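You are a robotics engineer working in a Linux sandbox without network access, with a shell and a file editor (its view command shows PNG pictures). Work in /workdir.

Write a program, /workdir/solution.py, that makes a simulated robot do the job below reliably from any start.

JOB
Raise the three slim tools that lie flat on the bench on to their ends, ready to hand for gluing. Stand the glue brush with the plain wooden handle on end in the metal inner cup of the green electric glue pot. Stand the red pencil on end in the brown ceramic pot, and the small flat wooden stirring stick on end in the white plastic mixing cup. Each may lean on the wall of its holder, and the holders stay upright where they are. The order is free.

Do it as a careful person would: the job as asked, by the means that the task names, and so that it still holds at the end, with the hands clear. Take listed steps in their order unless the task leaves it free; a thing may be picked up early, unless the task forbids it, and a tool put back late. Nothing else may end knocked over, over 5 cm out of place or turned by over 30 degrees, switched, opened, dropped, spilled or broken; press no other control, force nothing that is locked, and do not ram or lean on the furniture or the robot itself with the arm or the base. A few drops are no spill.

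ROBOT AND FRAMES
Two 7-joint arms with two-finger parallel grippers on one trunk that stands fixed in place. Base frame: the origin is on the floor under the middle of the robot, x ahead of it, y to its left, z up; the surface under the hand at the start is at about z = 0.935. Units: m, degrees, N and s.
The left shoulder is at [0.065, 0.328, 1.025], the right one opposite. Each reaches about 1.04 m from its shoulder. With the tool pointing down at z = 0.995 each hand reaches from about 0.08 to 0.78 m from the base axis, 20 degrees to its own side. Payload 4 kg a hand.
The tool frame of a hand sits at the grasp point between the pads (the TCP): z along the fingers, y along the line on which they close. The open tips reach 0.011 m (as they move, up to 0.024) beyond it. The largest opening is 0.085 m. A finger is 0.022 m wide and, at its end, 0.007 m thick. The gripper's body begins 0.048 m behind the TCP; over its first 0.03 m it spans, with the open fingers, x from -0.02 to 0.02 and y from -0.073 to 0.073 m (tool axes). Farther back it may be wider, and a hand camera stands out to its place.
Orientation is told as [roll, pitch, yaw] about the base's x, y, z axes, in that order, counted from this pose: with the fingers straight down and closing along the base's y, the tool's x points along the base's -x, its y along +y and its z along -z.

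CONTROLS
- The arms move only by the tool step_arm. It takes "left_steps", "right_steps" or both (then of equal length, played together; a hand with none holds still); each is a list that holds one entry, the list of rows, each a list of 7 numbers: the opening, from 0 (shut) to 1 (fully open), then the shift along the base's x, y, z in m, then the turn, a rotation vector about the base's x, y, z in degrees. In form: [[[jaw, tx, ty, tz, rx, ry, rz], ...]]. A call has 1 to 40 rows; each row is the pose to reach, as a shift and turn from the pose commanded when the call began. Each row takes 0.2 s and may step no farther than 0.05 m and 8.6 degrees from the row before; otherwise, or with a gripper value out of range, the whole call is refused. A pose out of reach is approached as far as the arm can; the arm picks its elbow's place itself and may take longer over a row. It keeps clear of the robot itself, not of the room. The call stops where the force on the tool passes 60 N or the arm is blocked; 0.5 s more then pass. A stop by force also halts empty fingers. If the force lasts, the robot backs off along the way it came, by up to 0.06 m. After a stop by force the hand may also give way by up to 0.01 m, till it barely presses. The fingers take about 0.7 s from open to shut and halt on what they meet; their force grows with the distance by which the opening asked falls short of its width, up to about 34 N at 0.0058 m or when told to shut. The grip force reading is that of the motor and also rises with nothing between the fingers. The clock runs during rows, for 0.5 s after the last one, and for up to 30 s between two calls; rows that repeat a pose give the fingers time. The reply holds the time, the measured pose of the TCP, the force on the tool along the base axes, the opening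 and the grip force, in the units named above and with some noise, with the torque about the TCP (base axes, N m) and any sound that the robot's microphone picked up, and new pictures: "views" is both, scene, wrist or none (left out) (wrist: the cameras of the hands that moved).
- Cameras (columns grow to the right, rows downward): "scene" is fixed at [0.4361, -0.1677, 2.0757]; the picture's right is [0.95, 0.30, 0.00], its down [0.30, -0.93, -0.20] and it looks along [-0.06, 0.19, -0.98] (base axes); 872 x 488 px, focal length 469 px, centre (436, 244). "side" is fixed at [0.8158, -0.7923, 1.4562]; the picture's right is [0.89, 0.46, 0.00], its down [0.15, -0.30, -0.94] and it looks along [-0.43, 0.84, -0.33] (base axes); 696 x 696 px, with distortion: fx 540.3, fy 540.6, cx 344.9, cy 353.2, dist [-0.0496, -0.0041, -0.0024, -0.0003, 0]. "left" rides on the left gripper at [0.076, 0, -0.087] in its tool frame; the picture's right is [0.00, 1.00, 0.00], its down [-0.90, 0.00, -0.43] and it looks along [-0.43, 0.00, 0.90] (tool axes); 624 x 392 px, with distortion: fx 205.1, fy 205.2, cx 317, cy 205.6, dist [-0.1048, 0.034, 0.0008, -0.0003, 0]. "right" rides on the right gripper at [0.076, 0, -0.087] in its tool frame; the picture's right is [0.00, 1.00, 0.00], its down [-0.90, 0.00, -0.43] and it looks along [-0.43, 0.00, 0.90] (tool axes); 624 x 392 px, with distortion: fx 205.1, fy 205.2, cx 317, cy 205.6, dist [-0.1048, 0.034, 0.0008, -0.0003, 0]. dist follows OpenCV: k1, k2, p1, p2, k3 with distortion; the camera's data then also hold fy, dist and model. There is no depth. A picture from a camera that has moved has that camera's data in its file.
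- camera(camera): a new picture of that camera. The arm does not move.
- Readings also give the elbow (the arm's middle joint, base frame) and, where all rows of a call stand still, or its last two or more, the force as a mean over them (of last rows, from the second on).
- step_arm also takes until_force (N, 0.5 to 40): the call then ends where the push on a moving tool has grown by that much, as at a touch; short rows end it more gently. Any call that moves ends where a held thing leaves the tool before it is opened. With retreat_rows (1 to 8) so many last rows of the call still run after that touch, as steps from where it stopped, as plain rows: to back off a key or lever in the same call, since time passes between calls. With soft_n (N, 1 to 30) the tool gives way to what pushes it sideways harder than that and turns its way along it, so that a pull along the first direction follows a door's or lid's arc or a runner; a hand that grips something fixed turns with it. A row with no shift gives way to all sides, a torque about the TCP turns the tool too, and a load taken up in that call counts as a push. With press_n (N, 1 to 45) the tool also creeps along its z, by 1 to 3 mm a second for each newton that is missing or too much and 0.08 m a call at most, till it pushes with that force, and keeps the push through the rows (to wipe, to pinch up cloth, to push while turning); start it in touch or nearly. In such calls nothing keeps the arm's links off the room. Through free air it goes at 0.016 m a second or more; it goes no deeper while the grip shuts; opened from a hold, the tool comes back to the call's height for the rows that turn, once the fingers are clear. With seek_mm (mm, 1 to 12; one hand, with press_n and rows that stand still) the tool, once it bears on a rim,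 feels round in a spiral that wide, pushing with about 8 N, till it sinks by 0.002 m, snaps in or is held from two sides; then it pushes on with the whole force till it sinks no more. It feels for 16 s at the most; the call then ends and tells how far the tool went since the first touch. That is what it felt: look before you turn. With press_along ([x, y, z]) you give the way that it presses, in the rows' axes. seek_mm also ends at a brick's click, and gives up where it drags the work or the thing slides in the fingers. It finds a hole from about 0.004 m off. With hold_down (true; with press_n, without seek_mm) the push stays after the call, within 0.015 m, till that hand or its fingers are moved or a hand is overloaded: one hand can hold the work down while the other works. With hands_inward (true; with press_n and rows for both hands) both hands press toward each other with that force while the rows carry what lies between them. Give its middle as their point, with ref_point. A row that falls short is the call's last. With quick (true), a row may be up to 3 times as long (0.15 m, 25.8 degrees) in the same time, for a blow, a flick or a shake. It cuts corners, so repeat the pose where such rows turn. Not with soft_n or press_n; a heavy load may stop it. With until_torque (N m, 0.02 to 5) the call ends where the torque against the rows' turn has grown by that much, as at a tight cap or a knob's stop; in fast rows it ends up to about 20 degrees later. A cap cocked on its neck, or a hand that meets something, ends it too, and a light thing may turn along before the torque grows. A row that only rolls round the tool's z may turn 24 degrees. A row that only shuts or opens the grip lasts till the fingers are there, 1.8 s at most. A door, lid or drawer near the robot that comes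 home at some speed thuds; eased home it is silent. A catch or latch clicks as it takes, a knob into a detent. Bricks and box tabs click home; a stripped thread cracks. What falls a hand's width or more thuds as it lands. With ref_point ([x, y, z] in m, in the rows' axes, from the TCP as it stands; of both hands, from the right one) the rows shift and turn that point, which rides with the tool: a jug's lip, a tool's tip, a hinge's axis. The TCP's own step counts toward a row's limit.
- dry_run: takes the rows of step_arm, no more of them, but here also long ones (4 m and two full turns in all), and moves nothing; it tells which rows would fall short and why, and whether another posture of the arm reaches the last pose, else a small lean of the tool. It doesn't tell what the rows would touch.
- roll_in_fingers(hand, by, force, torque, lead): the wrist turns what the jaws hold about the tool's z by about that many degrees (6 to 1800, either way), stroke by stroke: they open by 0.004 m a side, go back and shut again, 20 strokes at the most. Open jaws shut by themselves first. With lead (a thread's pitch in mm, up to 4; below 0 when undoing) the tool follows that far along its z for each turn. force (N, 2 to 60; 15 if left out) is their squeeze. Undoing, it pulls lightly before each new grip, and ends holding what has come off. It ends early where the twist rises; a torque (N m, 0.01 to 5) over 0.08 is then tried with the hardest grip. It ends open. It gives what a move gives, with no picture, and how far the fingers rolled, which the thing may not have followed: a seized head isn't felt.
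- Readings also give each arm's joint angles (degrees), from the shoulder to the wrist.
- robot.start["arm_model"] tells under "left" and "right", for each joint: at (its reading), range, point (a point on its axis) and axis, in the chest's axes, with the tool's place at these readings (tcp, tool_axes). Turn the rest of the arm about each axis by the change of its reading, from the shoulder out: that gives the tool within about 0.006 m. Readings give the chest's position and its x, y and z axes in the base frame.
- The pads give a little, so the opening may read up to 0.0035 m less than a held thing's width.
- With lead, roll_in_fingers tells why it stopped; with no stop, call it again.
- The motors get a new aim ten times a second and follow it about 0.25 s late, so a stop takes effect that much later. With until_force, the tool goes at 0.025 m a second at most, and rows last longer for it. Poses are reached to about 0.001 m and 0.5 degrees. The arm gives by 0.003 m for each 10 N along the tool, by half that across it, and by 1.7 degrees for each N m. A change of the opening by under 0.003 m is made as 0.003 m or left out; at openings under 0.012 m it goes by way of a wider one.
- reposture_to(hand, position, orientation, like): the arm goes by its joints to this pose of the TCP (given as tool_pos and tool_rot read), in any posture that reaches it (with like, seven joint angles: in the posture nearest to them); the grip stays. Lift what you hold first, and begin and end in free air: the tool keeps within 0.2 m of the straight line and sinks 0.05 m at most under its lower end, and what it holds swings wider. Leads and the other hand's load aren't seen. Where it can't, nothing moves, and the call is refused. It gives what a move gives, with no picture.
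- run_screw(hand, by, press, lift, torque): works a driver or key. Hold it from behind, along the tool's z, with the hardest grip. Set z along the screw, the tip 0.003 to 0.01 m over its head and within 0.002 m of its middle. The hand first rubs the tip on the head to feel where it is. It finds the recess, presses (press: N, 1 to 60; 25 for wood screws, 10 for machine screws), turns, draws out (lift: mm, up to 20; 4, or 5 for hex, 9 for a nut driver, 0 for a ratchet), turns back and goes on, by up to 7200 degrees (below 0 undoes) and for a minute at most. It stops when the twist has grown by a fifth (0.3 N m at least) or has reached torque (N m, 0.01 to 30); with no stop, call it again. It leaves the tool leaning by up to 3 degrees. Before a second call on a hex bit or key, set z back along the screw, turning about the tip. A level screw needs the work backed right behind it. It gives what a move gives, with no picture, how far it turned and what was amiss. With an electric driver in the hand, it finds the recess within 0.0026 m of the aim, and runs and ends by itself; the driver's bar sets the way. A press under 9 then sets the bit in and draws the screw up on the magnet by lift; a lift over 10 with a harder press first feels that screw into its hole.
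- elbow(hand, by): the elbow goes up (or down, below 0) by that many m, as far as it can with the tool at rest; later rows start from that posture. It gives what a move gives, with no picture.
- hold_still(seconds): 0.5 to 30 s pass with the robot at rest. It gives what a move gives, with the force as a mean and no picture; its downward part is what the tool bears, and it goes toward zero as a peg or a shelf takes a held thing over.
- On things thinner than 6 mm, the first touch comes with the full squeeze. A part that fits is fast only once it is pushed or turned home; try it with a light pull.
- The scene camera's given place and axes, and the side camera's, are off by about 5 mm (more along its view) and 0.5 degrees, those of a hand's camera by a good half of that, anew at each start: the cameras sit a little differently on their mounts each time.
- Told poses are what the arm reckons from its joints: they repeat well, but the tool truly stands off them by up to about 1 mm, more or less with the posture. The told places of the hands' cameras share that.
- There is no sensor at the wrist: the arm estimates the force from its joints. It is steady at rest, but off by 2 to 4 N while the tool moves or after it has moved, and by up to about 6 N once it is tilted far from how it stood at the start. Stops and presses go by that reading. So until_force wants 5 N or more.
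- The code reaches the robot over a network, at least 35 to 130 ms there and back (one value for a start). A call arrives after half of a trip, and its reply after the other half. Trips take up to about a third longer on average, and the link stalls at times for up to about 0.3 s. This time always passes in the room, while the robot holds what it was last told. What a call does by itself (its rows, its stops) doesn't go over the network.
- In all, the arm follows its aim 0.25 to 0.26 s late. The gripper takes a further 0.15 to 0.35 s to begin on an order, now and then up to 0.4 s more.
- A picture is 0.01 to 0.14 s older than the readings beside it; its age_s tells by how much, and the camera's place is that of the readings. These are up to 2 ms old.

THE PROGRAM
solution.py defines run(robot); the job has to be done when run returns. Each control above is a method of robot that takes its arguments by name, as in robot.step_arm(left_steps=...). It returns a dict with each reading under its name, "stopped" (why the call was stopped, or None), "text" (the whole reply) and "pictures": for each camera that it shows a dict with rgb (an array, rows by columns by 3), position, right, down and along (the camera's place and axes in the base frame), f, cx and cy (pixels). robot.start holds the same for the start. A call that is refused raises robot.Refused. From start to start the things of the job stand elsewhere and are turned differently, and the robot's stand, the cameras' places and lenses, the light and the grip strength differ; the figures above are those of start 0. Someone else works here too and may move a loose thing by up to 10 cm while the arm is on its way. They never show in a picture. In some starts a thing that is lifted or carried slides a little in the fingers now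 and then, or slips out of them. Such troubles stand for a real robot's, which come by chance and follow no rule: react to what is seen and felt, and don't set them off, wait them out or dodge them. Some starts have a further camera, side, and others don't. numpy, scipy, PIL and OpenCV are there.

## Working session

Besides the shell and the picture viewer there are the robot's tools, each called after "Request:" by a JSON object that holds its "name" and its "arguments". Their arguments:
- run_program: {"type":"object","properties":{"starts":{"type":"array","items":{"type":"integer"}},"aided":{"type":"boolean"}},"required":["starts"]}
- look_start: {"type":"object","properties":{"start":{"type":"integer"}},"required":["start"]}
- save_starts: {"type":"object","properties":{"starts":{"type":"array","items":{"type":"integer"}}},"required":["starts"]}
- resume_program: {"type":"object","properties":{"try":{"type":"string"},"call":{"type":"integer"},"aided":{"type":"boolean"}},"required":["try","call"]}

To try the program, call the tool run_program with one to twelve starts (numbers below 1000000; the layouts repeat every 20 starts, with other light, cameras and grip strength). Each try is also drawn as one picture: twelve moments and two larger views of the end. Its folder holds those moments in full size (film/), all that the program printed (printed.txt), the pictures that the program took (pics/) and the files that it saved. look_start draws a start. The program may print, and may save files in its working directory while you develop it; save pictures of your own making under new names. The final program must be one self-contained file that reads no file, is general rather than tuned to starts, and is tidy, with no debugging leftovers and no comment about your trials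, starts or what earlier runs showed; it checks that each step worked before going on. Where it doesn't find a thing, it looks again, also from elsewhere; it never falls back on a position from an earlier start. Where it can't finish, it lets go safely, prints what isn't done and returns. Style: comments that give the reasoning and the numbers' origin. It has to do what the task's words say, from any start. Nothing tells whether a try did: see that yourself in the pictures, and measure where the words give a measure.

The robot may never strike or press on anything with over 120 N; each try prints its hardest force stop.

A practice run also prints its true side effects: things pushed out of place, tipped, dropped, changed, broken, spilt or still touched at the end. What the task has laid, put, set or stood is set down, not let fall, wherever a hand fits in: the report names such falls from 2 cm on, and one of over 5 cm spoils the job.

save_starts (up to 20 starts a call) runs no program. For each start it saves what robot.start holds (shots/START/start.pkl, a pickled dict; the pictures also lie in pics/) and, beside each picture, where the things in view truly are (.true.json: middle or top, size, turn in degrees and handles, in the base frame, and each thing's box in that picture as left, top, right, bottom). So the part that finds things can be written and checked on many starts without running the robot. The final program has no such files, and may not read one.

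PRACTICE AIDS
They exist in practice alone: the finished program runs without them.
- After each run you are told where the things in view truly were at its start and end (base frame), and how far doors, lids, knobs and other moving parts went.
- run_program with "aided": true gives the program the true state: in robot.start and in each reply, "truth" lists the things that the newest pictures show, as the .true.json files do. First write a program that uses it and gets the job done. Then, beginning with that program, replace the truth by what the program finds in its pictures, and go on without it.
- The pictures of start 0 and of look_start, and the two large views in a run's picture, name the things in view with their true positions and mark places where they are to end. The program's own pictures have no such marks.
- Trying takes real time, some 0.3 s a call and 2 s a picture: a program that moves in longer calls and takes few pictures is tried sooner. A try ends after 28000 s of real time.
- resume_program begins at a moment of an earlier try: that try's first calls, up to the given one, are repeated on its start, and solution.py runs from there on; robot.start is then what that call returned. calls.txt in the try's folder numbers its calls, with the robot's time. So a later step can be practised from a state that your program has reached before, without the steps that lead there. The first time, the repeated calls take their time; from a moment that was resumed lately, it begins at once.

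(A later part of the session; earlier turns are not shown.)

```bash
cd /workdir; cat dev/p1_head.py dev/p3_plan.py
```

```text
"""Stand the glue brush, the pencil and the stirring stick on end in their holders.

For each tool: find it and its holder, plan a pinch near its upper end, look again from close by,
grip, swing it upright, look at tool and holder once more, lower it to the holder's floor, let go
and see that it stands. All lengths are in m, all angles in degrees, places in the base frame.
"""
import contextlib
import itertools
from collections import namedtuple

import cv2
import numpy as np
from numpy.linalg import norm
from scipy import ndimage
from scipy.spatial import distance
from scipy.spatial.transform import Rotation

# ---------------------------------------------------------------------------------------------
# The things. Sizes are those of the things themselves; every place is found in the pictures.
# ---------------------------------------------------------------------------------------------
BENCH = 0.935                   # height of the bench top, from the task
UP = np.array([0.0, 0.0, 1.0])

# A cue compares two rings about a holder's axis at the height of its rim (0: well inside, 1: just
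# inside, 2: the rim, 3: just outside). The first exceeds the second by so much in this mix of the
# channels (bright, red, yellow). Each figure is half the holder's own contrast, for poor light.
Cue = namedtuple("Cue", "ring other mix contrast")
BRIGHT, WARM, METAL = (1, 0, 0), (0, 1, 1), (1, -2, -2)

# radius and rim: of the mouth. gap: between the rings of the cues; it spans the wall as it shows.
# floor: height of the inside floor. A tool is let go with its foot off the axis by offset, close to
# the wall, and leaning on toward it by lean, so that it all but touches the rim. So steep, its foot
# doesn't slide away, as it would from the middle.
Holder = namedtuple("Holder", "name radius rim gap floor lean offset cues")
POT = Holder("glue pot", 0.0535, BENCH + 0.150, 0.005, BENCH + 0.0535, 7.0, 0.027,
             (Cue(2, 3, METAL, 0.15), Cue(2, 1, BRIGHT, 0.10)))                 # a thin bright ring
JAR = Holder("brown pot", 0.028, BENCH + 0.085, 0.004, BENCH + 0.005, 5.7, 0.010,
             (Cue(2, 1, BRIGHT, 0.55), Cue(2, 0, BRIGHT, 0.55)))                # a dark disc
CUP = Holder("mixing cup", 0.038, BENCH + 0.085, 0.003, BENCH + 0.005, 7.3, 0.0215,
             (Cue(3, 1, WARM, 0.15), Cue(2, 3, METAL, 0.30), Cue(2, 0, BRIGHT, 0.10)))  # grey disc

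# A part of a tool reaches from begin to end, counted from the foot, and has this share in a match.
# It differs from the bench on both its sides by low to high in the channels (bright, red, yellow).
Part = namedtuple("Part", "begin end share low high")

# A mark is a sharp change of colour that shows on the tool in the hand: so far from the end that
# hangs down, the channels change by about this much toward that end.
Mark = namedtuple("Mark", "at change")

# holds: distances from the middle, toward the upper end, at which the tool may be pinched.
Tool = namedtuple("Tool", "name length width thick holds holder parts marks")
BRUSH = Tool("glue brush", 0.200, 0.014, 0.016, (0.040, 0.055, 0.070), POT, (
    Part(0.000, 0.026, 0.25, (0.20, -0.10, 0.12), (2.50, 0.15, 0.70)),          # yellow bristles
    Part(0.028, 0.055, 0.30, (-1.40, -0.35, -0.45), (1.00, -0.07, -0.04)),      # grey ferrule
    Part(0.057, 0.200, 0.45, (0.25, -0.04, -0.02), (3.00, 0.30, 0.50))),        # wooden handle
    (Mark(0.052, (0, -0.20, -0.25)), Mark(0.023, (0, 0.05, 0.40))))             # the ferrule's ends
# The pencil's lacquer ends 0.012 from its point and 0.023 from its eraser. Either may go down, so
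# both ends are taken alike.
PENCIL = Tool("pencil", 0.172, 0.008, 0.008, (0.032, 0.046, 0.060), JAR, (
    Part(0.0175, 0.1545, 1.00, (-2.00, 0.22, -0.60), (0.90, 1.50, 0.20)),),     # red lacquer
    (Mark(0.0175, (0, -0.80, 0)),))                                             # its end
STICK = Tool("stirring stick", 0.160, 0.012, 0.006, (0.034, 0.047, 0.060), CUP, (
    Part(0.000, 0.160, 1.00, (0.24, -0.06, -0.06), (0.75, 0.10, 0.16)),),       # pale wood
    (Mark(0.000, (0, -0.15, -0.25)),))                                          # its very end
TOOLS = (BRUSH, STICK, PENCIL)

# A tool in space: its lower end (the brush's bristles) and the unit vector from there to its top.
Rod = namedtuple("Rod", "foot axis")


def sin(angle):
    return np.sin(np.radians(angle))


def cos(angle):
    return np.cos(np.radians(angle))


def unit(v):
    return v / norm(v, axis=-1, keepdims=True)


def heading(angle):
    """The level unit vector at this angle from the base's x."""
    return np.stack([cos(angle), sin(angle), 0 * sin(angle)], -1)


def wrap(angle):
    return (angle + 180.0) % 360.0 - 180.0


def along_rod(rod, length, count):
    """Evenly spaced points from foot to top; rods may be stacked along leading axes."""
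    steps = np.linspace(0, length, count)[:, None]
    return rod.foot[..., None, :] + steps * rod.axis[..., None, :]


# ---------------------------------------------------------------------------------------------
# Planning. A pose is [x, y, z, yaw, pitch, bank]. Pitch swings the hand about the line on which
# the fingers close, which is what stands a pinched tool up; bank then leans it to the side.
# ---------------------------------------------------------------------------------------------
DOWN = np.diag([-1.0, 1.0, -1.0])   # the tool's axes at roll = pitch = yaw = 0
FULL = 0.085                        # largest opening
PICK_OPENING = 0.032                # 0.009 to spare on each side of the widest tool
RELEASE_OPENING = 0.040
TIP_REACH = 0.024                   # of the nearly shut fingertips beyond the TCP
TIP_HALF = 0.011                    # half a finger's width
HOVER = 0.10                        # above the pinch: fingertips and tool clear the small holders
TRAVEL = BENCH + 0.235              # TCP height at which the fingertips clear a standing pencil
OVER_RIM = 0.03                     # of the tool's foot, before it is lowered
DRAW_BACK = 0.07                    # along the fingers, after letting go
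CAMERA_AT = np.array([0.076, 0.0, -0.087])      # in the tool frame, from the task
MAST = (-0.07, 0.0)                 # of the robot's head, as measured in the scene pictures
OWN_GAP = 0.125                     # the robot halts a link this near its mast or its other arm
VIEWING_DISTANCES = (0.23, 0.27)    # from camera to rim; the held tool's foot stays clear of it
# Halfway, a carry may be bent by so much from the straight line, to pass a thing or spare a joint.
DETOURS = list(itertools.product((-0.06, 0.0, 0.06), (-0.06, 0.0, 0.06), (0.0, 0.06)))
SIDES = {"left": 1.0, "right": -1.0}
REJECT = 100.0                      # a plan that costs this much is not carried out


def combinations(*choices):
    """Every combination of the choices, as one array for each of them."""
    return [grid.ravel() for grid in np.meshgrid(*choices, indexing="ij")]


def level_shifts(reach, count):
    """A square of shifts [x, y] over the bench."""
    return np.stack(combinations(*[np.linspace(-reach, reach, count)] * 2), 1)


def rotation(rpy):
    return Rotation.from_euler("xyz", rpy, degrees=True).as_matrix() @ DOWN


def axes_of(pose):
    """The tool's axes as columns, for poses stacked in any shape."""
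    ahead, pitch, bank = heading(pose[..., 3]), pose[..., 4:5], pose[..., 5:]
    up = cos(bank) * UP - sin(bank) * np.cross(UP, ahead)
    x = -cos(pitch) * ahead + sin(pitch) * up
    z = -sin(pitch) * ahead - cos(pitch) * up
    return np.stack([x, np.cross(z, x), z], -1)


def pose_of(position, axes):
    yaw, bank, pitch = Rotation.from_matrix(axes @ DOWN).as_euler("ZXY", degrees=True)
    return np.array([*position, yaw, pitch, bank])


def to_world(pose, points):
    """Points in the tool frame, (..., n, 3), placed by poses (..., 6)."""
    return pose[..., None, :3] + points @ np.swapaxes(axes_of(pose), -1, -2)


def placed(pose, held):
    """Where a rod that is held so in the tool frame is when the hand is at the pose."""
    return Rod(pose[:3] + held.foot @ axes_of(pose).T, held.axis @ axes_of(pose).T)


def slant_of(held):
    """The pitch of the hand at which a held rod lies level."""
    return np.degrees(np.arctan2(-held.axis[..., 2], -held.axis[..., 0]))


def shifted(held, swing, slide):
    """The held rod after it has swung away from the hand about the pads, and slid out of them."""
    reach = -held.foot[0] / held.axis[0]
    angle = slant_of(held) + swing
    axis = -np.stack([cos(angle), 0 * angle, sin(angle)], -1)
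    return Rod(held.foot + reach * held.axis - np.expand_dims(reach + slide, -1) * axis, axis)


def with_yaw_near(pose, other):
    return np.array([*pose[:3], other[3] + wrap(pose[3] - other[3]), *pose[4:]])


def raised(pose, by):
    out = np.array(pose, float)
    out[..., 2] += by
    return out


def at_least(pose, height):
    return raised(pose, np.maximum(0.0, height - pose[..., 2]))


def backed(pose, by):
    """The pose drawn back along the fingers."""
    out = np.array(pose, float)
    out[..., :3] -= np.expand_dims(by, -1) * axes_of(pose)[..., 2]
    return out


def between(corners, counts):
    """Straight legs through corner poses, with so many steps each: (..., sum(counts), 6)."""
    legs = [a[..., None, :] + np.arange(1, n + 1)[:, None] / n * (b - a)[..., None, :]
            for a, b, n in zip(corners, corners[1:], counts)]
    return np.concatenate(legs, -2)


def parking(hand):
    """Beside the work, high enough to swing the hand round, and out of the scene camera's way."""
    return np.array([0.29, 0.46 * SIDES[hand], BENCH + 0.255])


class Arm:
    """The arm's kinematics, to tell beforehand how near a path takes each joint to its end."""

    def __init__(self, start, hand):
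        model, chest = start["arm_model"][hand], np.array(start["chest axes"])
        origin = np.array(start["chest position"])
        self.at = np.array(model["at"])
        self.low, self.high = np.array(model["range"]).T
        self.points = origin + np.array(model["point"] + [model["tcp"]]) @ chest
        self.axes = unit(np.array(model["axis"]) @ chest)
        self.tool = (np.array(model["tool_axes"]) @ chest).T
        self.cross = [np.cross(np.eye(3), axis) for axis in self.axes]
        self.postures = self.parked_postures(hand)
        # Its links have to keep off the mast and off the other arm, parked as its mirror image.
        mast = np.array([[*MAST, z] for z in np.arange(1.1, 1.7, 0.07)])
        mirrored = self.links(self.forward(self.postures)[0])[0] * [1, -1, 1]
        self.obstacles = np.vstack([mast, mirrored])

    def forward(self, q):
        """For joint angles (n, 7): points on the 7 axes and the TCP, the axes, the tool's axes."""
        angle = (q - self.at)[..., None, None]
        turn = np.broadcast_to(np.eye(3), (len(q), 3, 3))
        points, axes = [np.broadcast_to(self.points[0], (len(q), 3))], []
        for j, k in enumerate(self.cross):
            axes.append(turn @ self.axes[j])
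            turn = turn @ (np.eye(3) + sin(angle[:, j]) * k + (1 - cos(angle[:, j])) * (k @ k))
            points.append(points[-1] + turn @ (self.points[j + 1] - self.points[j]))
        return np.stack(points, 1), np.stack(axes, 1), turn @ self.tool

    @staticmethod
    def links(points):
        """Points 0.07 apart or so from the shoulder by the elbow and the wrist to the TCP."""
        return between([points[:, joint] for joint in (1, 3, 5, 7)], [6, 5, 4])

    def step(self, q, pose):
        """The smallest joint move toward the pose: the arm's own way of following rows."""
        points, axes, tool = self.forward(q)
        twist = 0.5 * np.cross(tool, axes_of(pose), axis=1).sum(2)
        error = np.concatenate([pose[:, :3] - points[:, 7], twist], 1)
        jacobian = np.concatenate([np.cross(axes, points[:, 7:] - points[:, :7]), axes], 2)
        gram = np.swapaxes(jacobian, 1, 2) @ jacobian + 1e-4 * np.eye(6)
        return np.degrees(jacobian @ np.linalg.solve(gram, error[..., None]))[..., 0], points

    def follow(self, q, paths):
        """Joint angles at the end of paths (n, steps, 6), and what each path costs the joints."""
        spare, low, near = np.full((3, len(q)), np.inf)
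        jerk, miss = np.zeros((2, len(q)))
        for pose in np.swapaxes(paths, 0, 1):
            before = q
            for _ in range(2):
                move, points = self.step(q, pose)
                q = q + np.clip(move, -40, 40)
            spare = np.minimum(spare, np.minimum(q - self.low, self.high - q).min(1))
            jerk = np.maximum(jerk, np.abs(q - before).max(1))
            miss = np.maximum(miss, norm(points[:, 7] - pose[:, :3], axis=1))
            low = np.minimum(low, points[:, 3, 2])
            apart = distance.cdist(self.links(points).reshape(-1, 3), self.obstacles)
            near = np.minimum(near, apart.reshape(len(q), -1).min(1))
        # 15 degrees to spare cover the few by which the arm departs from this model. Big joint
        # moves for a small step mean a singular posture. The elbow is to stay over everything.
        cost = (np.maximum(0, 15 - spare) ** 2 / 15 + 0.3 * np.maximum(0, jerk - 22)
                + 100 * np.maximum(0, BENCH + 0.30 - low) + crowding(near - OWN_GAP, 0.09))
        return q, cost + REJECT * ((spare < 2) | (miss > 0.02) | (near < OWN_GAP))

    def parked_postures(self, hand):
        """Postures at the parking place with the elbow up and out: shoulder and wrist bent either
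        way, each with the hand rolled to four angles across the last joint's range."""
        q = np.array([[-110.0, 18.0, -115.0, 86.0, 17.0, 98.0, 60.0]])
        pose = np.array([[*parking(hand), 90 * SIDES[hand], 0.0, 0.0]])
        for _ in range(20):
            q = q + 0.5 * self.step(q, pose)[0]
        q1, q2, q3, q4, q5, q6, _ = q[0]
        return np.array([[*shoulder, q4, *wrist, roll]
                         for shoulder in ((q1, q2, q3), (q1 + 180, -q2, q3 + 180))
                         for wrist in ((q5, q6), (q5 - 180, -q6)) for roll in (-135, -45, 45, 135)])

    def pose(self, q):
        points, _, tool = self.forward(q[None])
        return pose_of(points[0, 7], tool[0])


def hand_spheres(opening):
    """Spheres [x, y, z, radius] in the tool frame that cover the hand, as seen from the side."""
    half = opening / 2
    spheres = [[0, 0, -0.095, 0.042], [0, 0, -0.14, 0.046], [0, 0, -0.19, 0.046],   # palm, wrist
               [0, 0, -0.24, 0.048], [0, 0, -0.30, 0.060],
               [-0.038, 0, -0.10, 0.032], [0.078, 0, -0.098, 0.027]]                # boxes on it
    for s in (1, -1):
        spheres += [[0.006, s * (half + 0.003), 0.017, 0.007],                      # fingertip
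                    [-0.006, s * (half + 0.003), 0.017, 0.007],
                    [0, s * (half + 0.005), 0.0, 0.012],
                    [0, s * (half + 0.018), -0.022, 0.016],                         # linkage
                    [0, s * (half / 2 + 0.037), -0.043, 0.017],
                    [0, s * 0.054, -0.066, 0.017], [0, s * 0.018, -0.048, 0.022],
                    [0.075, s * 0.028, -0.147, 0.026]]                              # white plate
    return np.array(spheres)


class Room:
    """What hand and tool must keep off: upright cylinders, balls and the back of the bench."""

    def __init__(self, pot):
        # Posts are [x, y, radius, top]. These are the robot's mast and shoulders.
        self.posts = [[*MAST, 0.06, 2.0], [0.06, 0.33, 0.06, 1.09], [0.06, -0.33, 0.06, 1.09]]
        self.balls = []     # [x, y, z, radius]
        # Till the glue pot is found, the hands keep to the front two thirds of their reach.
        self.edge, self.clutter, self.shelf = 0.20, 0.42, 0.60
        if pot is not None:
            # As measured in the pictures: the bench begins 0.5 before the pot's axis, the piano
            # keys and trays 0.235 and the shelf 0.04. Then the pot's housing, the thermometer on
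            # its far rim, the glue jar and the bottles.
            x, y = pot
            self.edge, self.clutter, self.shelf = x - 0.5, x - 0.235, x - 0.04
            self.posts += [[x, y, 0.080, BENCH + 0.130], [x + 0.05, y, 0.012, BENCH + 0.195],
                           [x - 0.01, y + 0.20, 0.040, BENCH + 0.10],
                           [x + 0.11, y + 0.31, 0.11, BENCH + 0.30]]

    def gaps(self, points):
        """The distance from each point to the nearest obstacle (the bench top is not one)."""
        x, y, z = np.moveaxis(points.astype(np.float32), -1, 0)

        def corner(side, above):
            outside = np.hypot(np.maximum(side, 0), np.maximum(above, 0))
            return outside + np.minimum(np.maximum(side, above), 0)

        # The keys and trays are up to 0.055 high; the shelf's underside is 0.44 above the bench.
        gap = np.minimum(corner(self.clutter - x, z - BENCH - 0.055),
                         corner(self.shelf - x, BENCH + 0.44 - z))
        for px, py, radius, top in self.posts:
            gap = np.minimum(gap, corner(np.hypot(x - px, y - py) - radius, z - top))
        for px, py, pz, radius in self.balls:
            gap = np.minimum(gap, np.sqrt((x - px) ** 2 + (y - py) ** 2 + (z - pz) ** 2) - radius)
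        return gap

    def hand_gap(self, poses, opening):
        """The hand's least clearance along paths (n, steps, 6); only fingers may near the bench."""
        spheres = hand_spheres(opening)
        points = to_world(poses, spheres[:, :3])
        over_bench = np.where(spheres[:, 2] < -0.03, points[..., 2] - BENCH, 1.0)
        return (np.minimum(self.gaps(points), over_bench) - spheres[:, 3]).min((-1, -2))

    def carry_cost(self, poses, held, tool):
        """What paths (n, steps, 6) cost with the tool in the hand (one rod for each path): for want
        of room, and for carrying it out beyond the bench's edge or over other things."""
        points = to_world(poses, along_rod(held, tool.length, 8)[:, None])
        gap = (np.minimum(self.gaps(points), points[..., 2] - BENCH) - tool.width / 2).min((-1, -2))
        below = self.gaps(points * [1, 1, 0] + (BENCH + 0.02) * UP)
        harm = (below < 0.015) + 4 * np.clip((self.edge + 0.05 - points[..., 0]) / 0.05, 0, 1)
        # Should it sag by some 35 degrees on the way, it had better not sweep a holder along.
        sag = 0.6 * norm(points[..., :2] - poses[..., None, :2], axis=-1, keepdims=True)
        sagged = np.maximum(0, self.gaps(points - sag * UP).min((-1, -2)))
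        return (crowding(self.hand_gap(poses[:, 1::2], tool.width), 0.04) + crowding(gap, 0.022)
                + 8 * harm.mean((-1, -2)) + 0.3 * crowding(sagged, 0.015))


def crowding(gap, wanted):
    """The cost of a clearance: none at the wanted one, 20 at a touch, and rising fast beyond."""
    return 20 * np.maximum(0, 1 - gap / wanted) ** 2 + 4000 * np.maximum(0, -gap)


def viewing_pose(target, yaw, pitch, away):
    """The poses from which the hand's camera sees the target straight along the fingers, which is
    the middle of the part of its picture that they leave free."""
    pose = np.stack(np.broadcast_arrays(0.0, 0.0, 0.0, yaw, pitch, 0.0), -1)
    pose[..., :3] = target - axes_of(pose) @ CAMERA_AT
    return backed(pose, away)


# flip: the end that lies as the rod's top goes down. tilt: of the fingers toward the end that goes
# down; the hand's camera is on that side too, so that it sees the holder. hold: as in Tool.holds.
Pinch = namedtuple("Pinch", "flip tilt hold")


def pinch_height(tilt):
    """The lowest corner of the pads goes right down to the bench: the stick is only 0.006 thick."""
    return BENCH + 0.0005 + TIP_REACH * cos(tilt) + TIP_HALF * sin(tilt)


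def pinch_pose(tool, rod, pinch):
    """The pose that pinches the lying rod, and the rod as it then sits in the tool frame."""
    middle = rod.foot + rod.axis * tool.length / 2
    axis = -rod.axis if pinch.flip else rod.axis
    position = middle + axis * (pinch.hold + TIP_REACH * sin(pinch.tilt))
    position[2] = pinch_height(pinch.tilt)
    pose = np.array([*position, np.degrees(np.arctan2(axis[1], axis[0])), pinch.tilt, 0.0])
    axes = axes_of(pose)
    return pose, Rod((middle - axis * tool.length / 2 - position) @ axes, axis @ axes)


def standing_pose(holder, centre, held, yaw, offset):
    """The poses at which held rods stand in the holder. They lean toward the hand: a tool that has
    sagged in the fingers has its foot farther ahead, and so still finds the mouth."""
    pitch = slant_of(held) - 90 - holder.lean
    pose = np.stack(np.broadcast_arrays(0.0, 0.0, 0.0, yaw, pitch, 0.0), -1)
    foot = to_world(pose, held.foot[..., None, :])[..., 0, :]
    pose[..., :3] = np.array([*centre, holder.floor + 0.002]) - offset * heading(yaw) - foot
    return pose


def plan_carry(arm, room, tool, centre, q, begin, held, detours):
    """For n arms that hold the tool at the poses begin: m ways into the holder for each. Returns
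    their costs (n, m) and corners (n, m, 4, 6): halfway, viewing the holder, over it, standing."""
    holder = tool.holder
    which, turn, away, bend = combinations(range(len(q)), np.arange(-240.0, 241.0, 20.0),
                                           VIEWING_DISTANCES, range(len(detours)))
    held, detour = Rod(held.foot[which], held.axis[which]), np.array(detours)[bend]
    yaw = begin[which, 3] + turn
    stand = standing_pose(holder, centre, held, yaw, holder.offset)
    # The foot enters nearer to the middle, with room to spare.
    over = raised(standing_pose(holder, centre, held, yaw, 0.7 * holder.offset),
                  holder.rim - holder.floor + OVER_RIM)
    # Swung halfway up, the hand is on its way anyhow, and its camera still sees into the mouth.
    view = viewing_pose(np.array([*centre, holder.rim]), yaw, -44.0, away)
    via = (begin[which] + view) / 2
    via[:, :3] += detour
    way = between([begin[which], via, view, over], [8, 8, 4])
    last = between([over, stand, backed(stand, DRAW_BACK)], [3, 2])
    cost = (arm.follow(q[which], np.concatenate([way, last], 1))[1] + np.abs(turn) / 90
            + 15 * norm(detour, axis=1))
    ok = cost < REJECT
    cost[ok] += (room.carry_cost(way[ok], Rod(held.foot[ok], held.axis[ok]), tool)
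                 + crowding(room.hand_gap(last[ok], RELEASE_OPENING), 0.025))
    return cost.reshape(len(q), -1), np.stack([via, view, over, stand], 1).reshape(len(q), -1, 4, 6)


Plan = namedtuple("Plan", "cost hand pinch posture pose")


def plan_pick(hand, room, tool, rod, centre, detours):
    """The ways in which this hand can fetch the tool and stand it up. It may set out as it stands
    (posture None), or after changing to one of its parked postures."""
    flips = (False,) if tool is BRUSH else (False, True)    # the bristles go into the glue
    pinches = [Pinch(*p) for p in itertools.product(flips, (0, 15, 30), tool.holds)]
    poses, helds = zip(*[pinch_pose(tool, rod, pinch) for pinch in pinches])
    poses, held = np.array(poses), Rod(*map(np.array, zip(*helds)))
    cost = crowding(room.hand_gap(between([raised(poses, HOVER), poses], [6]), PICK_OPENING), 0.02)
    # Upright pads have the longest hold on the tool, and near its middle the least twist to bear.
    cost += [p.tilt / 15 + 60 * (p.hold - tool.holds[0]) for p in pinches]

    postures = np.vstack([hand.joints, hand.arm.postures])
    starts = np.array([hand.aim] + [hand.arm.pose(q) for q in hand.arm.postures])
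    i, j, k = combinations(range(len(pinches)), range(len(postures)), (0, 1))
    goal = poses[i].copy()
    turn = wrap(goal[:, 3] - starts[j, 3])
    goal[:, 3] = starts[j, 3] + turn - k * 360 * np.sign(turn)      # the short or the long way
    keep = np.abs(goal[:, 3] - starts[j, 3]) < np.where(j == 0, 270, 120)
    i, j, goal = i[keep], j[keep], goal[keep]
    way = between(approach(starts[j], goal) + [goal, raised(goal, HOVER)], [2, 16, 3, 3, 3])
    q, strain = hand.arm.follow(postures[j], way)
    cost = cost[i] + strain + 4 * (j > 0) + np.abs(goal[:, 3] - starts[j, 3]) / 180

    best = np.argsort(cost)[:200]
    best = best[cost[best] < REJECT]
    if not len(best):
        return []
    i, j, goal = i[best], j[best], goal[best]
    cost = cost[best] + plan_carry(hand.arm, room, tool, centre, q[best], raised(goal, HOVER),
                                   Rod(held.foot[i], held.axis[i]), detours)[0].min(1)
    return [Plan(cost[n], hand, pinches[i[n]], postures[j[n]] if j[n] else None, goal[n])
            for n in np.flatnonzero(cost < REJECT)]


def approach(start, goal):
    """The corners of the way from start to hovering over goal: up, across and down."""
    return [start, at_least(start, TRAVEL), at_least(goal, TRAVEL), raised(goal, HOVER)]
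```

```bash
cd /workdir; cat dev/p4_move.py
```

```text
# ---------------------------------------------------------------------------------------------
# Moving
# ---------------------------------------------------------------------------------------------
class Setback(Exception):
    """A step didn't work. The hands make safe, and the next attempt begins with a new look."""


def offsets(poses, origin):
    """The shifts and the rotation vectors that lead from origin to the poses."""
    turns = Rotation.from_matrix(axes_of(poses) @ axes_of(origin).T)
    return poses[:, :3] - origin[:3], turns.as_rotvec(degrees=True)


class Hand:
    """One arm and its gripper: turns paths into rows and keeps the latest readings."""

    def __init__(self, robot, name):
        self.robot, self.name, self.arm = robot, name, Arm(robot.start, name)
        self.jaw = FULL
        self.note(robot.start)
        self.aim = self.pose        # the pose last commanded; its yaw runs on beyond half a turn
        self.pinched = self.held = None     # a tool in the tool frame: as it was gripped, and now
        self.origin, self.bias = None, 0.0  # the pose of the pinch, and where the tool's marks show

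    def note(self, reply):
        self.stopped = reply.get("stopped")
        axes = rotation(reply[self.name + "_tool_rot"])
        self.pose = pose_of(reply[self.name + "_tool_pos"], axes)
        self.joints = np.array(reply[self.name + "_joint angles"])
        self.elbow = np.array(reply[self.name + "_elbow"])
        self.opening = reply[self.name + "_opening"]

    def holding(self):
        return self.jaw == 0 and self.opening > 0.003       # empty fingers read 0

    def play(self, poses, **options):
        """Runs the poses as rows. True on arrival."""
        for first in range(0, len(poses), 40):
            part = poses[first:first + 40]
            rows = np.column_stack([np.full(len(part), self.jaw / FULL), *offsets(part, self.aim)])
            steps = {self.name + "_steps": [rows.tolist()]}
            try:
                self.note(self.robot.step_arm(**steps, views="none", **options))
            except self.robot.Refused as refusal:
                self.stopped = str(refusal)
                return False
            # How far the hand is from each row, with 0.002 m counted for a degree.
            shifts, turns = offsets(part, self.pose)
            off = np.maximum(norm(shifts, axis=1), 0.002 * norm(turns, axis=1))
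            if self.stopped or off[-1] > 0.006:
                self.aim = with_yaw_near(self.pose, part[off.argmin()])
                return False
            self.aim = part[-1]
        return True

    def move(self, corners, pace=1.0, **options):
        """Along straight legs through the corners, easing in and out. True on arrival."""
        poses = np.vstack([self.aim, *corners])
        step = np.diff(poses, axis=0)
        # A row may be 0.05 and 8.6 degrees long; this stays a fifth below that.
        effort = np.maximum(norm(step[:, :3], axis=1) / 0.04,
                            (np.hypot(step[:, 3], step[:, 4]) + np.abs(step[:, 5])) / 7.0) / pace
        done = np.r_[0, np.cumsum(effort + 1e-9)]
        count = int(np.ceil(done[-1])) + 2
        speed = np.minimum(1, (np.minimum(np.arange(count), np.arange(count)[::-1]) + 1) / 3)
        at = np.cumsum(speed) / speed.sum() * done[-1]
        rows = np.stack([np.interp(at, done, column) for column in poses.T], 1)
        return self.play(rows, **options)

    def go(self, corners, pace=1.0, **options):
        """A move through free air, which has to arrive."""
        if not self.move(corners, pace, **options):
            raise Setback(f"the {self.name} hand didn't arrive ({self.stopped or 'out of reach'})")

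    def grip(self, opening):
        """The fingers take up to 0.75 s to begin and 0.7 s to move: 5 rows and the pause after."""
        self.jaw = opening
        self.play(np.tile(self.aim, (5, 1)))

    def reposture(self, q):
        pose = self.arm.pose(q)
        angles = Rotation.from_matrix(axes_of(pose) @ DOWN).as_euler("xyz", degrees=True)
        try:
            self.note(self.robot.reposture_to(hand=self.name, position=pose[:3].tolist(),
                                              orientation=angles.tolist(), like=q.tolist()))
        except self.robot.Refused:
            return False
        self.aim = with_yaw_near(self.pose, pose)
        return not self.stopped

    def look(self):
        return View(self.robot.camera(camera=self.name)["pictures"][self.name], self.opening)

    def turns(self):
        """Yaws to choose among: a full turn and a little more about the present one."""
        return self.aim[3] + np.arange(-200.0, 201.0, 20.0)

    def travel(self, room, goals, extra=0.0):
        """Up to the height of free travel, and on to the one of the goals that suits best."""
        start = np.tile(self.aim, (len(goals), 1))
        above = at_least(start, TRAVEL)
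        way = between([start, above, goals], [3, 20])
        cost = (self.arm.follow(np.tile(self.joints, (len(goals), 1)), way)[1] + extra
                + 3 * crowding(room.hand_gap(way[:, 2:], self.jaw), 0.03)
                + np.abs(goals[:, 3] - start[:, 3]) / 90)
        return cost.min() < REJECT and self.move([above[0], goals[cost.argmin()]])

    def parked(self):
        return norm(self.pose[:3] - parking(self.name)) < 0.02

    def park(self, room):
        """Takes the hand beside the work, and the elbow out beyond the shoulder."""
        goals = np.array([[*parking(self.name), yaw, 0, 0] for yaw in self.turns()])
        if not (self.parked() or self.travel(room, goals)):
            # No straight way there: by the joints then, from high enough for their wider swing.
            self.move([at_least(self.aim, TRAVEL + 0.06)])
        if not self.parked() or self.elbow[1] * SIDES[self.name] < 0.38:
            nearest = self.arm.postures[norm(self.arm.postures - self.joints, axis=1).argsort()]
            if not any(self.reposture(q) for q in nearest[:6]) and not self.parked():
                raise Setback(f"the {self.name} hand can't get out of the way")

    def take(self, tool, held):
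        """Notes a tool just pinched. It still lies flat, so a picture tells how far out its marks
        seem to be, through the errors of pinch and camera; later ones are held against that."""
        self.pinched, self.held, self.origin = held, held, self.aim
        slides = np.arange(-0.005, 0.0051, 0.001)      # anything farther off is a knot in the wood
        score = match_held(self.look(), tool, placed(self.pose, shifted(held, 0.0, slides)))
        self.bias = slides[np.argmax(score - 10 * np.abs(slides))]

    def has_sagged(self, tool, view):
        """Whether the tool has shifted in the fingers by more than the view can err; if so, that
        is noted. By its weight it can only swing down and slide out."""
        if not self.holding():
            raise Setback("it slipped out")
        swing, slide = combinations(np.arange(0.0, 60.0), np.arange(0, 0.021, 0.001))
        rods, seeming = (shifted(self.pinched, swing, slide + bias) for bias in (0.0, self.bias))
        score = match_held(view, tool, placed(self.pose, seeming))
        moved = norm(rods.foot - self.held.foot, axis=1) > 0.008
        # A clear mark scores 0.8. Of what explains the picture, the least change is believed.
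        best = np.argmax(score - 0.002 * swing - 8 * slide - 0.15 * moved)
        if moved[best]:
            self.held = Rod(rods.foot[best], rods.axis[best])
        return moved[best]

    def put_down(self, room, tool):
        """Lays the held tool down again where it was, or as near to that as there is room now."""
        # Tilted farther, the palm would near the bench; the bench then swings the tool back.
        tilt = min(slant_of(self.held), 35.0)
        shifts = level_shifts(0.1, 9)
        goals = np.array([[*self.origin[:2] + shift, pinch_height(tilt), self.origin[3], tilt, 0.0]
                          for shift in shifts])
        start, high = np.tile(self.aim, (len(goals), 1)), TRAVEL + 0.05     # its foot may hang down
        corners = [at_least(start, high), at_least(goals, high), raised(goals, 0.025)]
        best = self.best_way(room, tool, between([start, *corners], [2, 16, 8]), shifts)
        if self.move([corner[best] for corner in corners], 0.7):
            self.move([goals[best]], 0.1, until_force=8)

    def best_way(self, room, tool, ways, shifts):
        """Which of the ways suits the held tool and the arm best; each ends so far aside."""
        return np.argmin(room.carry_cost(ways, Rod(*(v[None] for v in self.held)), tool)
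                         + self.arm.follow(np.tile(self.joints, (len(ways), 1)), ways)[1]
                         + 10 * norm(shifts, axis=1))

    def make_safe(self, room, tool):
        """Sets down what the hand holds, and draws it up from the bench."""
        if self.holding():
            self.put_down(room, tool)
        if self.jaw == 0:
            self.grip(PICK_OPENING)
        self.move([at_least(self.aim, BENCH + HOVER + TIP_REACH)], 0.5)
```

```bash
cd /workdir; cat dev/p5_job.py
```

```text
# ---------------------------------------------------------------------------------------------
# The job
# ---------------------------------------------------------------------------------------------
HOLDERS = (POT, CUP, JAR)
# The least score of a match that is believed; other things on the bench stay below it.
SURE = {POT: 0.44, CUP: 0.55, JAR: 0.72, BRUSH: 0.72, STICK: 0.65, PENCIL: 0.62}
SURE_STANDING = {BRUSH: 0.65, STICK: 0.82, PENCIL: 0.55}    # the stick is most like its background
# Where to look for a thing that isn't found: all over the part of the bench that the hands reach.
FRONT = [(0.36, y) for y in (0.2, -0.05, -0.3)] + [(0.27, y) for y in (-0.45, -0.15, 0.1, 0.4)]
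BACK = [(0.62, y) for y in (0.15, 0.4, -0.1, -0.35)]
ROUGH = 0.01                    # a place with a larger error wants a closer look
CLOSE_BY = 0.13                 # so far from its holder, the scene camera may see a standing tool
TRIES, ROUNDS = 3, 3            # goes at a tool before the next has its turn, and rounds of that


def rod_at(tool, place):
    axis = heading(place[2])
    return Rod(np.array([*place[:2], BENCH + tool.thick / 2]) - axis * tool.length / 2, axis)


class Job:
    def __init__(self, robot):
        self.robot = robot
        self.hands = [Hand(robot, name) for name in SIDES]
        self.places = {}        # [x, y] of the holders, [x, y, angle] of the tools that lie
        self.errors = {}        # how far off each of these may be
        self.lifted = set()     # tools that may be in their holders
        self.standing = set()   # tools that were seen to be
        self.tried = []         # (tool, hand, *pinch) of the plans that were set out on

    def room(self, without=None):
        room = Room(self.places.get(POT))
        for thing, place in self.places.items():
            if isinstance(thing, Holder):
                room.posts.append([*place, thing.radius, thing.rim])
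            elif thing is not without:
                points = along_rod(rod_at(thing, place), thing.length, 12)
                room.balls += [[*point, thing.width / 2] for point in points]
        for tool in self.lifted - {without}:
            # However it has settled, it leans out over the rim by no more than this.
            if tool.holder in self.places:
                room.posts.append([*self.places[tool.holder], tool.holder.radius + 0.03,
                                   tool.holder.floor + tool.length])
        return room

    # ----- finding things -----

    def possible(self, thing):
        """Tells for places whether the thing can be there: that rules out its look-alikes."""
        back = self.room().clutter if POT in self.places else 0.6

        def test(places):
            x = places[..., 0]
            if thing is POT:
                return x > 0.4
            ok = (x > 0.14) & (x < back + 0.01 * (thing is not STICK) - 0.005)
            if thing is STICK and BRUSH in self.places:     # its handle is of the same wood
                brush = rod_at(BRUSH, self.places[BRUSH])
                off = places - brush.foot[:2]
                along = np.clip(off @ brush.axis[:2], 0, BRUSH.length)
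                ok &= norm(off - along[..., None] * brush.axis[:2], axis=-1) > 0.013
            if thing in self.standing:      # seen from above, it passes for one that lies close by
                ok &= norm(places - self.places[thing.holder], axis=-1) > CLOSE_BY
            return ok
        return test

    def find(self, view, thing, near, reach):
        """Notes where the view shows the thing, unless a better view has shown it there too.
        It is searched for in a square about near, which may also be a list of spots."""
        score, place = max((match(view, thing, spot, reach, self.possible(thing))
                            for spot in np.reshape(near, (-1, 2))), key=lambda found: found[0])
        error = view.error(np.array([*place[:2], thing.rim if thing in HOLDERS else BENCH]))
        old, old_error = self.places.get(thing), self.errors.get(thing)
        expected = old is not None and norm(place[:2] - old[:2]) < error + old_error
        # That the best match comes just where the thing was last is evidence in itself.
        if score < SURE[thing] * (1 if not expected else 0.55 if thing in HOLDERS else 0.8):
            return False
        if old is not None and thing in (STICK, PENCIL):
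            place[2] = old[2] + wrap(2 * (place[2] - old[2])) / 2   # keep calling the same end foot
        if expected and error > max(old_error, ROUGH):
            return True
        if expected and thing in HOLDERS and old_error < ROUGH:
            place = (place + old) / 2       # cameras in other poses err in other directions
        self.places[thing], self.errors[thing] = place, error
        return True

    def loose(self):
        return HOLDERS + tuple(tool for tool in TOOLS if tool not in self.standing)

    def scene(self):
        return View(self.robot.camera(camera="scene")["pictures"]["scene"])

    def overview(self, things):
        view = self.scene()
        return [thing for thing in things if self.find(
            view, thing, [(0.7 if thing is POT else 0.35, y) for y in (0.3, -0.3)], 0.3)]

    def scan(self, view, spot):
        """Brings the things about the spot up to date, and returns those that the view shows."""
        found = []
        for thing in self.loose():
            # A thing may have been moved by up to 0.1 from where it was known to be.
            near, reach = (self.places[thing][:2], 0.13) if thing in self.places else (spot, 0.2)
            if norm(np.subtract(near, spot[:2])) < 0.25 and self.find(view, thing, near, reach):
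                found.append(thing)
        return found

    def make_way(self, hand=None):
        for other in self.hands:
            if other is not hand:
                other.park(self.room())

    def look_at(self, spot, height, slant=0.0, hand=None, unlike=()):
        """The view of a hand's camera on the spot. As far as room allows, its line of sight is by
        slant off the vertical, and 45 degrees off the lines in unlike."""
        target = np.array([*spot[:2], height])
        for hand in [hand] if hand else self.hands[::1 if spot[1] > -0.05 else -1]:
            self.make_way(hand)
            pitch, yaw = combinations((0.0, -20.0, -40.0, -60.0), hand.turns())
            goals = viewing_pose(target, yaw, pitch, 0.27)
            extra = np.abs(pitch + slant) / 7
            for line in unlike:
                extra += 50 * np.maximum(0, axes_of(goals)[..., 2] @ line - cos(45))
            hand.jaw = FULL
            if hand.travel(self.room(), goals, extra):
                break
        return hand.look()

    def locate(self, thing):
        """Has a hand's camera look where the thing is thought to be, and then everywhere."""
        spots = BACK + FRONT if thing is POT else FRONT
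        if thing in self.places:
            spots = [self.places[thing][:2]] + spots
        for spot in spots:
            if thing in self.scan(self.look_at(spot, POT.rim if thing is POT else CUP.rim), spot):
                return True
            self.places.pop(thing, None)
        return False

    def survey(self):
        """Finds the tools roughly, and all holders exactly: those not aimed at are in the way."""
        self.make_way()
        self.overview(self.loose())
        for holder in HOLDERS:
            if holder not in self.places or self.errors[holder] > ROUGH:
                self.locate(holder)

    def stands(self, tool, hand=None):
        """Whether two pictures from different sides show the tool in its holder in the same way.
        A hand that has just let go of it is well placed for the first."""
        rim, earlier = np.array([*self.places[tool.holder], tool.holder.rim]), []
        for count in range(5):
            view = (hand.look() if hand and not count else
                    self.look_at(rim, rim[2], 60.0, hand, [line for line, _ in earlier]))
            line, score = unit(rim - view.position), match_standing(view, tool, rim[:2])
            both = [np.minimum(score, old) for other, old in earlier if line @ other < cos(20)]
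            if np.max(both, initial=0) > SURE_STANDING[tool]:
                self.places.pop(tool, None)     # from above it may have passed for a lying one
                return True
            earlier.append((line, score))
        return False

    def lies(self, tool):
        """Whether a hand's camera bears out that the tool lies on the bench, off its holder."""
        if tool not in self.places:
            return False
        place = self.places[tool][:2]
        return (norm(place - self.places[tool.holder]) > CLOSE_BY
                and self.find(self.look_at(place, BENCH), tool, place, 0.04))

    # ----- fetching a tool -----

    def hover(self, tool):
        """Brings a hand over the tool by the best plan that it can carry through."""
        def cost(plan):         # what has been tried before makes way for something different
            traits = (plan.hand, *plan.pinch)
            return plan.cost + sum(a == b for other, *old in self.tried if other is tool
                                   for a, b in zip(traits, old))

        room, rod = self.room(tool), rod_at(tool, self.places[tool])
        centre = self.places[tool.holder]
        for detours in ([0.02 * UP], DETOURS):      # bent ways take far longer to go through
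            plans = [plan for hand in self.hands
                     for plan in plan_pick(hand, room, tool, rod, centre, detours)]
            if any(plan.cost < REJECT / 3 for plan in plans):
                break
        refused = []
        for plan in sorted(plans, key=cost):
            hand, posture = plan.hand, plan.posture
            if (hand, str(posture)) in refused:
                continue
            self.make_way(hand)
            if posture is not None:
                hand.park(room)
                refused += [(hand, str(None)), (hand, str(posture))]
                if not hand.reposture(posture):
                    continue
            self.tried.append((tool, hand, *plan.pinch))
            hand.jaw = FULL
            hand.go(approach(hand.aim, plan.pose)[1:])
            return hand, plan.pinch
        raise Setback("no hand can reach it")

    def fetch(self, tool):
        """Pinches the tool and lifts it. Returns the hand."""
        def aim():
            pose, held = pinch_pose(tool, rod_at(tool, self.places[tool]), pinch)
            way = between([raised(pose, HOVER), pose], [6])
            return with_yaw_near(pose, hand.aim), held, self.room(tool).hand_gap(way, PICK_OPENING)

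        def look():
            if tool not in self.scan(hand.look(), self.places[tool][:2]) and not self.locate(tool):
                raise Setback("it isn't found")

        for _ in range(5):
            hand, pinch = self.hover(tool)
            planned = aim()[2]
            look()
            pose, held, gap = aim()
            if (norm(pose[:3] + HOVER * UP - hand.aim[:3]) > 0.035
                    or abs(pose[3] - hand.aim[3]) > 10 or gap < min(planned - 0.002, 0.008)):
                self.tried.pop()
                continue        # things lie otherwise than the plan had them

            hand.jaw = PICK_OPENING
            hand.go([raised(pose, HOVER)])
            hand.go([raised(pose, 0.02)], 0.5, until_force=8)
            if self.still_there(hand, tool):
                pose, held, _ = aim()
                if self.pinch(hand, tool, pose, held):
                    self.lift(hand, tool)
                    return hand
            hand.go([raised(pose, HOVER)], 0.6)
            hand.grip(FULL)
            look()
        raise Setback("it can't be gripped")

    def still_there(self, hand, tool):
        """A last look from just above the tool, which may have been moved as the hand came down.
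        It tells the tool's line exactly, but not its ends: those are shaded or out of sight."""
        view, before, possible = hand.look(), self.places[tool], self.possible(tool)
        angles = before[2] + np.arange(-5, 5.1, 0.5)
        score, place = match_rod(view, tool, before[:2], 0.008, angles, 0.0007, possible)
        # Moved along itself by 0.02, a tool would fit a tenth better there than here.
        if score < max(0.8 * SURE[tool], match(view, tool, before[:2], 0.06, possible)[0] - 0.07):
            return False
        axis = heading(place[2])[:2]
        place[:2] -= (place[:2] - before[:2]) @ axis * axis
        self.places[tool] = place
        return True

    def pinch(self, hand, tool, pose, held):
        """The last bit down and the grip. False where the fingers don't get the tool."""
        hand.move([raised(pose, 0.012), pose], 0.1, until_force=8)
        if hand.pose[2] > pose[2] + 0.003:      # a finger has come down on something
            return False
        hand.grip(0.0)
        if not (hand.holding() and hand.opening < tool.width + 0.004):
            hand.grip(PICK_OPENING)
            return False
        hand.take(tool, held)
        del self.places[tool]
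        self.lifted.discard(tool)
        return True

    def lift(self, hand, tool):
        """Raises the tool, slanting toward free bench if it lay near the edge or other things."""
        shifts, clear = level_shifts(0.06, 5), raised(hand.aim, 0.012)
        tops = raised(hand.aim, HOVER) + np.pad(shifts, ((0, 0), (0, 4)))
        ways = between([np.tile(clear, (len(tops), 1)), tops], [6])
        hand.go([clear, tops[hand.best_way(self.room(tool), tool, ways, shifts)]], 0.4)
        if hand.has_sagged(tool, hand.look()):
            # Its foot has to come up from among the holders, and by half as much again to be safe.
            drop = BENCH + HOVER - placed(hand.pose, hand.held).foot[2]
            hand.go([raised(hand.aim, 1.5 * max(drop, 0.0))], 0.6)

    # ----- standing it up -----

    def bring(self, hand, tool):
        """Carries the tool to where the hand's camera sees the holder, till that is where the plan
        has it. Returns the poses over the holder and standing in it."""
        holder = tool.holder
        for _ in range(4):
            centre = self.places[holder]
            held = Rod(hand.held.foot[None], hand.held.axis[None])
            (costs,), (ways,) = plan_carry(hand.arm, self.room(tool), tool, centre,
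                                           hand.joints[None], hand.aim[None], held, DETOURS)
            if costs.min() >= REJECT:
                break
            via, viewing, over, stand = ways[costs.argmin()]
            hand.go([via, viewing])
            view = hand.look()
            sagged = hand.has_sagged(tool, view)
            if not self.find(view.hide(tool, placed(hand.pose, hand.held)), holder, centre, 0.13):
                self.overview([holder])
                continue
            shift = np.r_[self.places[holder] - centre, 0, 0, 0, 0]
            if norm(shift) < 0.015 and not sagged:
                return over + shift, stand + shift
        raise Setback(f"it can't be brought to the {holder.name}")

    def glimpse(self, holder):
        """The holder's place as the scene camera has it; nan where an arm hides it. That camera is
        off by up to 0.02, but by the same each time, so it tells well whether a thing has moved."""
        score, place = match(self.scene(), holder, self.places[holder], 0.13, self.possible(holder))
        return place if score > SURE[holder] else np.full(2, np.nan)

    def stand(self, hand, tool):
        """Lowers the tool into its holder and lets go."""
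        def in_place():
            now = self.glimpse(holder)
            if norm(now - before) > 0.008 or norm(now - self.places[holder]) > 0.035:
                self.places[holder], self.errors[holder] = now, 2 * ROUGH
                return False
            return True

        holder = tool.holder
        self.lifted.add(tool)
        for _ in range(3):
            over, stand = self.bring(hand, tool)
            before = self.glimpse(holder)
            hand.go([over])
            if hand.has_sagged(tool, hand.look()) or not in_place():
                continue
            if hand.move([raised(over, -OVER_RIM / 2), raised(stand, 0.006)], 0.12, until_force=7):
                # The pinch may be 0.01 out along the tool, so the floor is felt for, and slowly.
                hand.move([raised(stand, -0.010)], 0.035, until_force=6)
            if not hand.holding():
                raise Setback("it slipped out")
            # A tool that has slid in the fingers touches down a bit early; on the rim, by 0.08.
            if in_place() and hand.pose[2] < stand[2] + 0.025:
                hand.grip(RELEASE_OPENING)
                hand.go([backed(hand.aim, DRAW_BACK)], 0.5)
                return
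            hand.go([over], 0.5)
        raise Setback(f"it doesn't go into the {holder.name}")

    def attempt(self, tool):
        """One go at the tool, from wherever it is now. True if it then stands in its holder."""
        self.survey()
        if tool.holder not in self.places:
            raise Setback(f"the {tool.holder.name} isn't found")
        if tool in self.lifted and not self.lies(tool) and self.stands(tool):
            return True
        if tool not in self.places and not self.locate(tool):
            raise Setback("it isn't found")
        hand = self.fetch(tool)
        self.stand(hand, tool)
        return self.stands(tool, hand)

    def review(self):
        """It has to hold at the end: whatever the scene camera casts doubt on gets a close look."""
        self.make_way()
        upright = self.overview(HOLDERS)
        self.standing = {tool for tool in self.standing if tool.holder in upright
                         or (tool.holder in self.places and self.stands(tool))}
        self.make_way()
        self.standing -= {tool for tool in self.overview(self.standing) if self.lies(tool)}
        self.make_way()

    def run(self):
        for _ in range(ROUNDS):
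            # A tool is tried again at once: the next one, when it stands, may be in its way.
            for tool, _ in itertools.product(TOOLS, range(TRIES)):
                try:
                    if tool not in self.standing and self.attempt(tool):
                        self.standing.add(tool)
                except Setback as setback:
                    print(f"Setback with the {tool.name}: {setback}.")
                    for hand in self.hands:
                        hand.make_safe(self.room(tool), tool)
            with contextlib.suppress(Setback):      # a hand that can't park is high and clear
                self.review()
            if len(self.standing) == len(TOOLS):
                break
        for tool in TOOLS:
            if tool not in self.standing:
                print(f"Not done: the {tool.name} isn't seen standing in the {tool.holder.name}.")


def run(robot):
    Job(robot).run()
```

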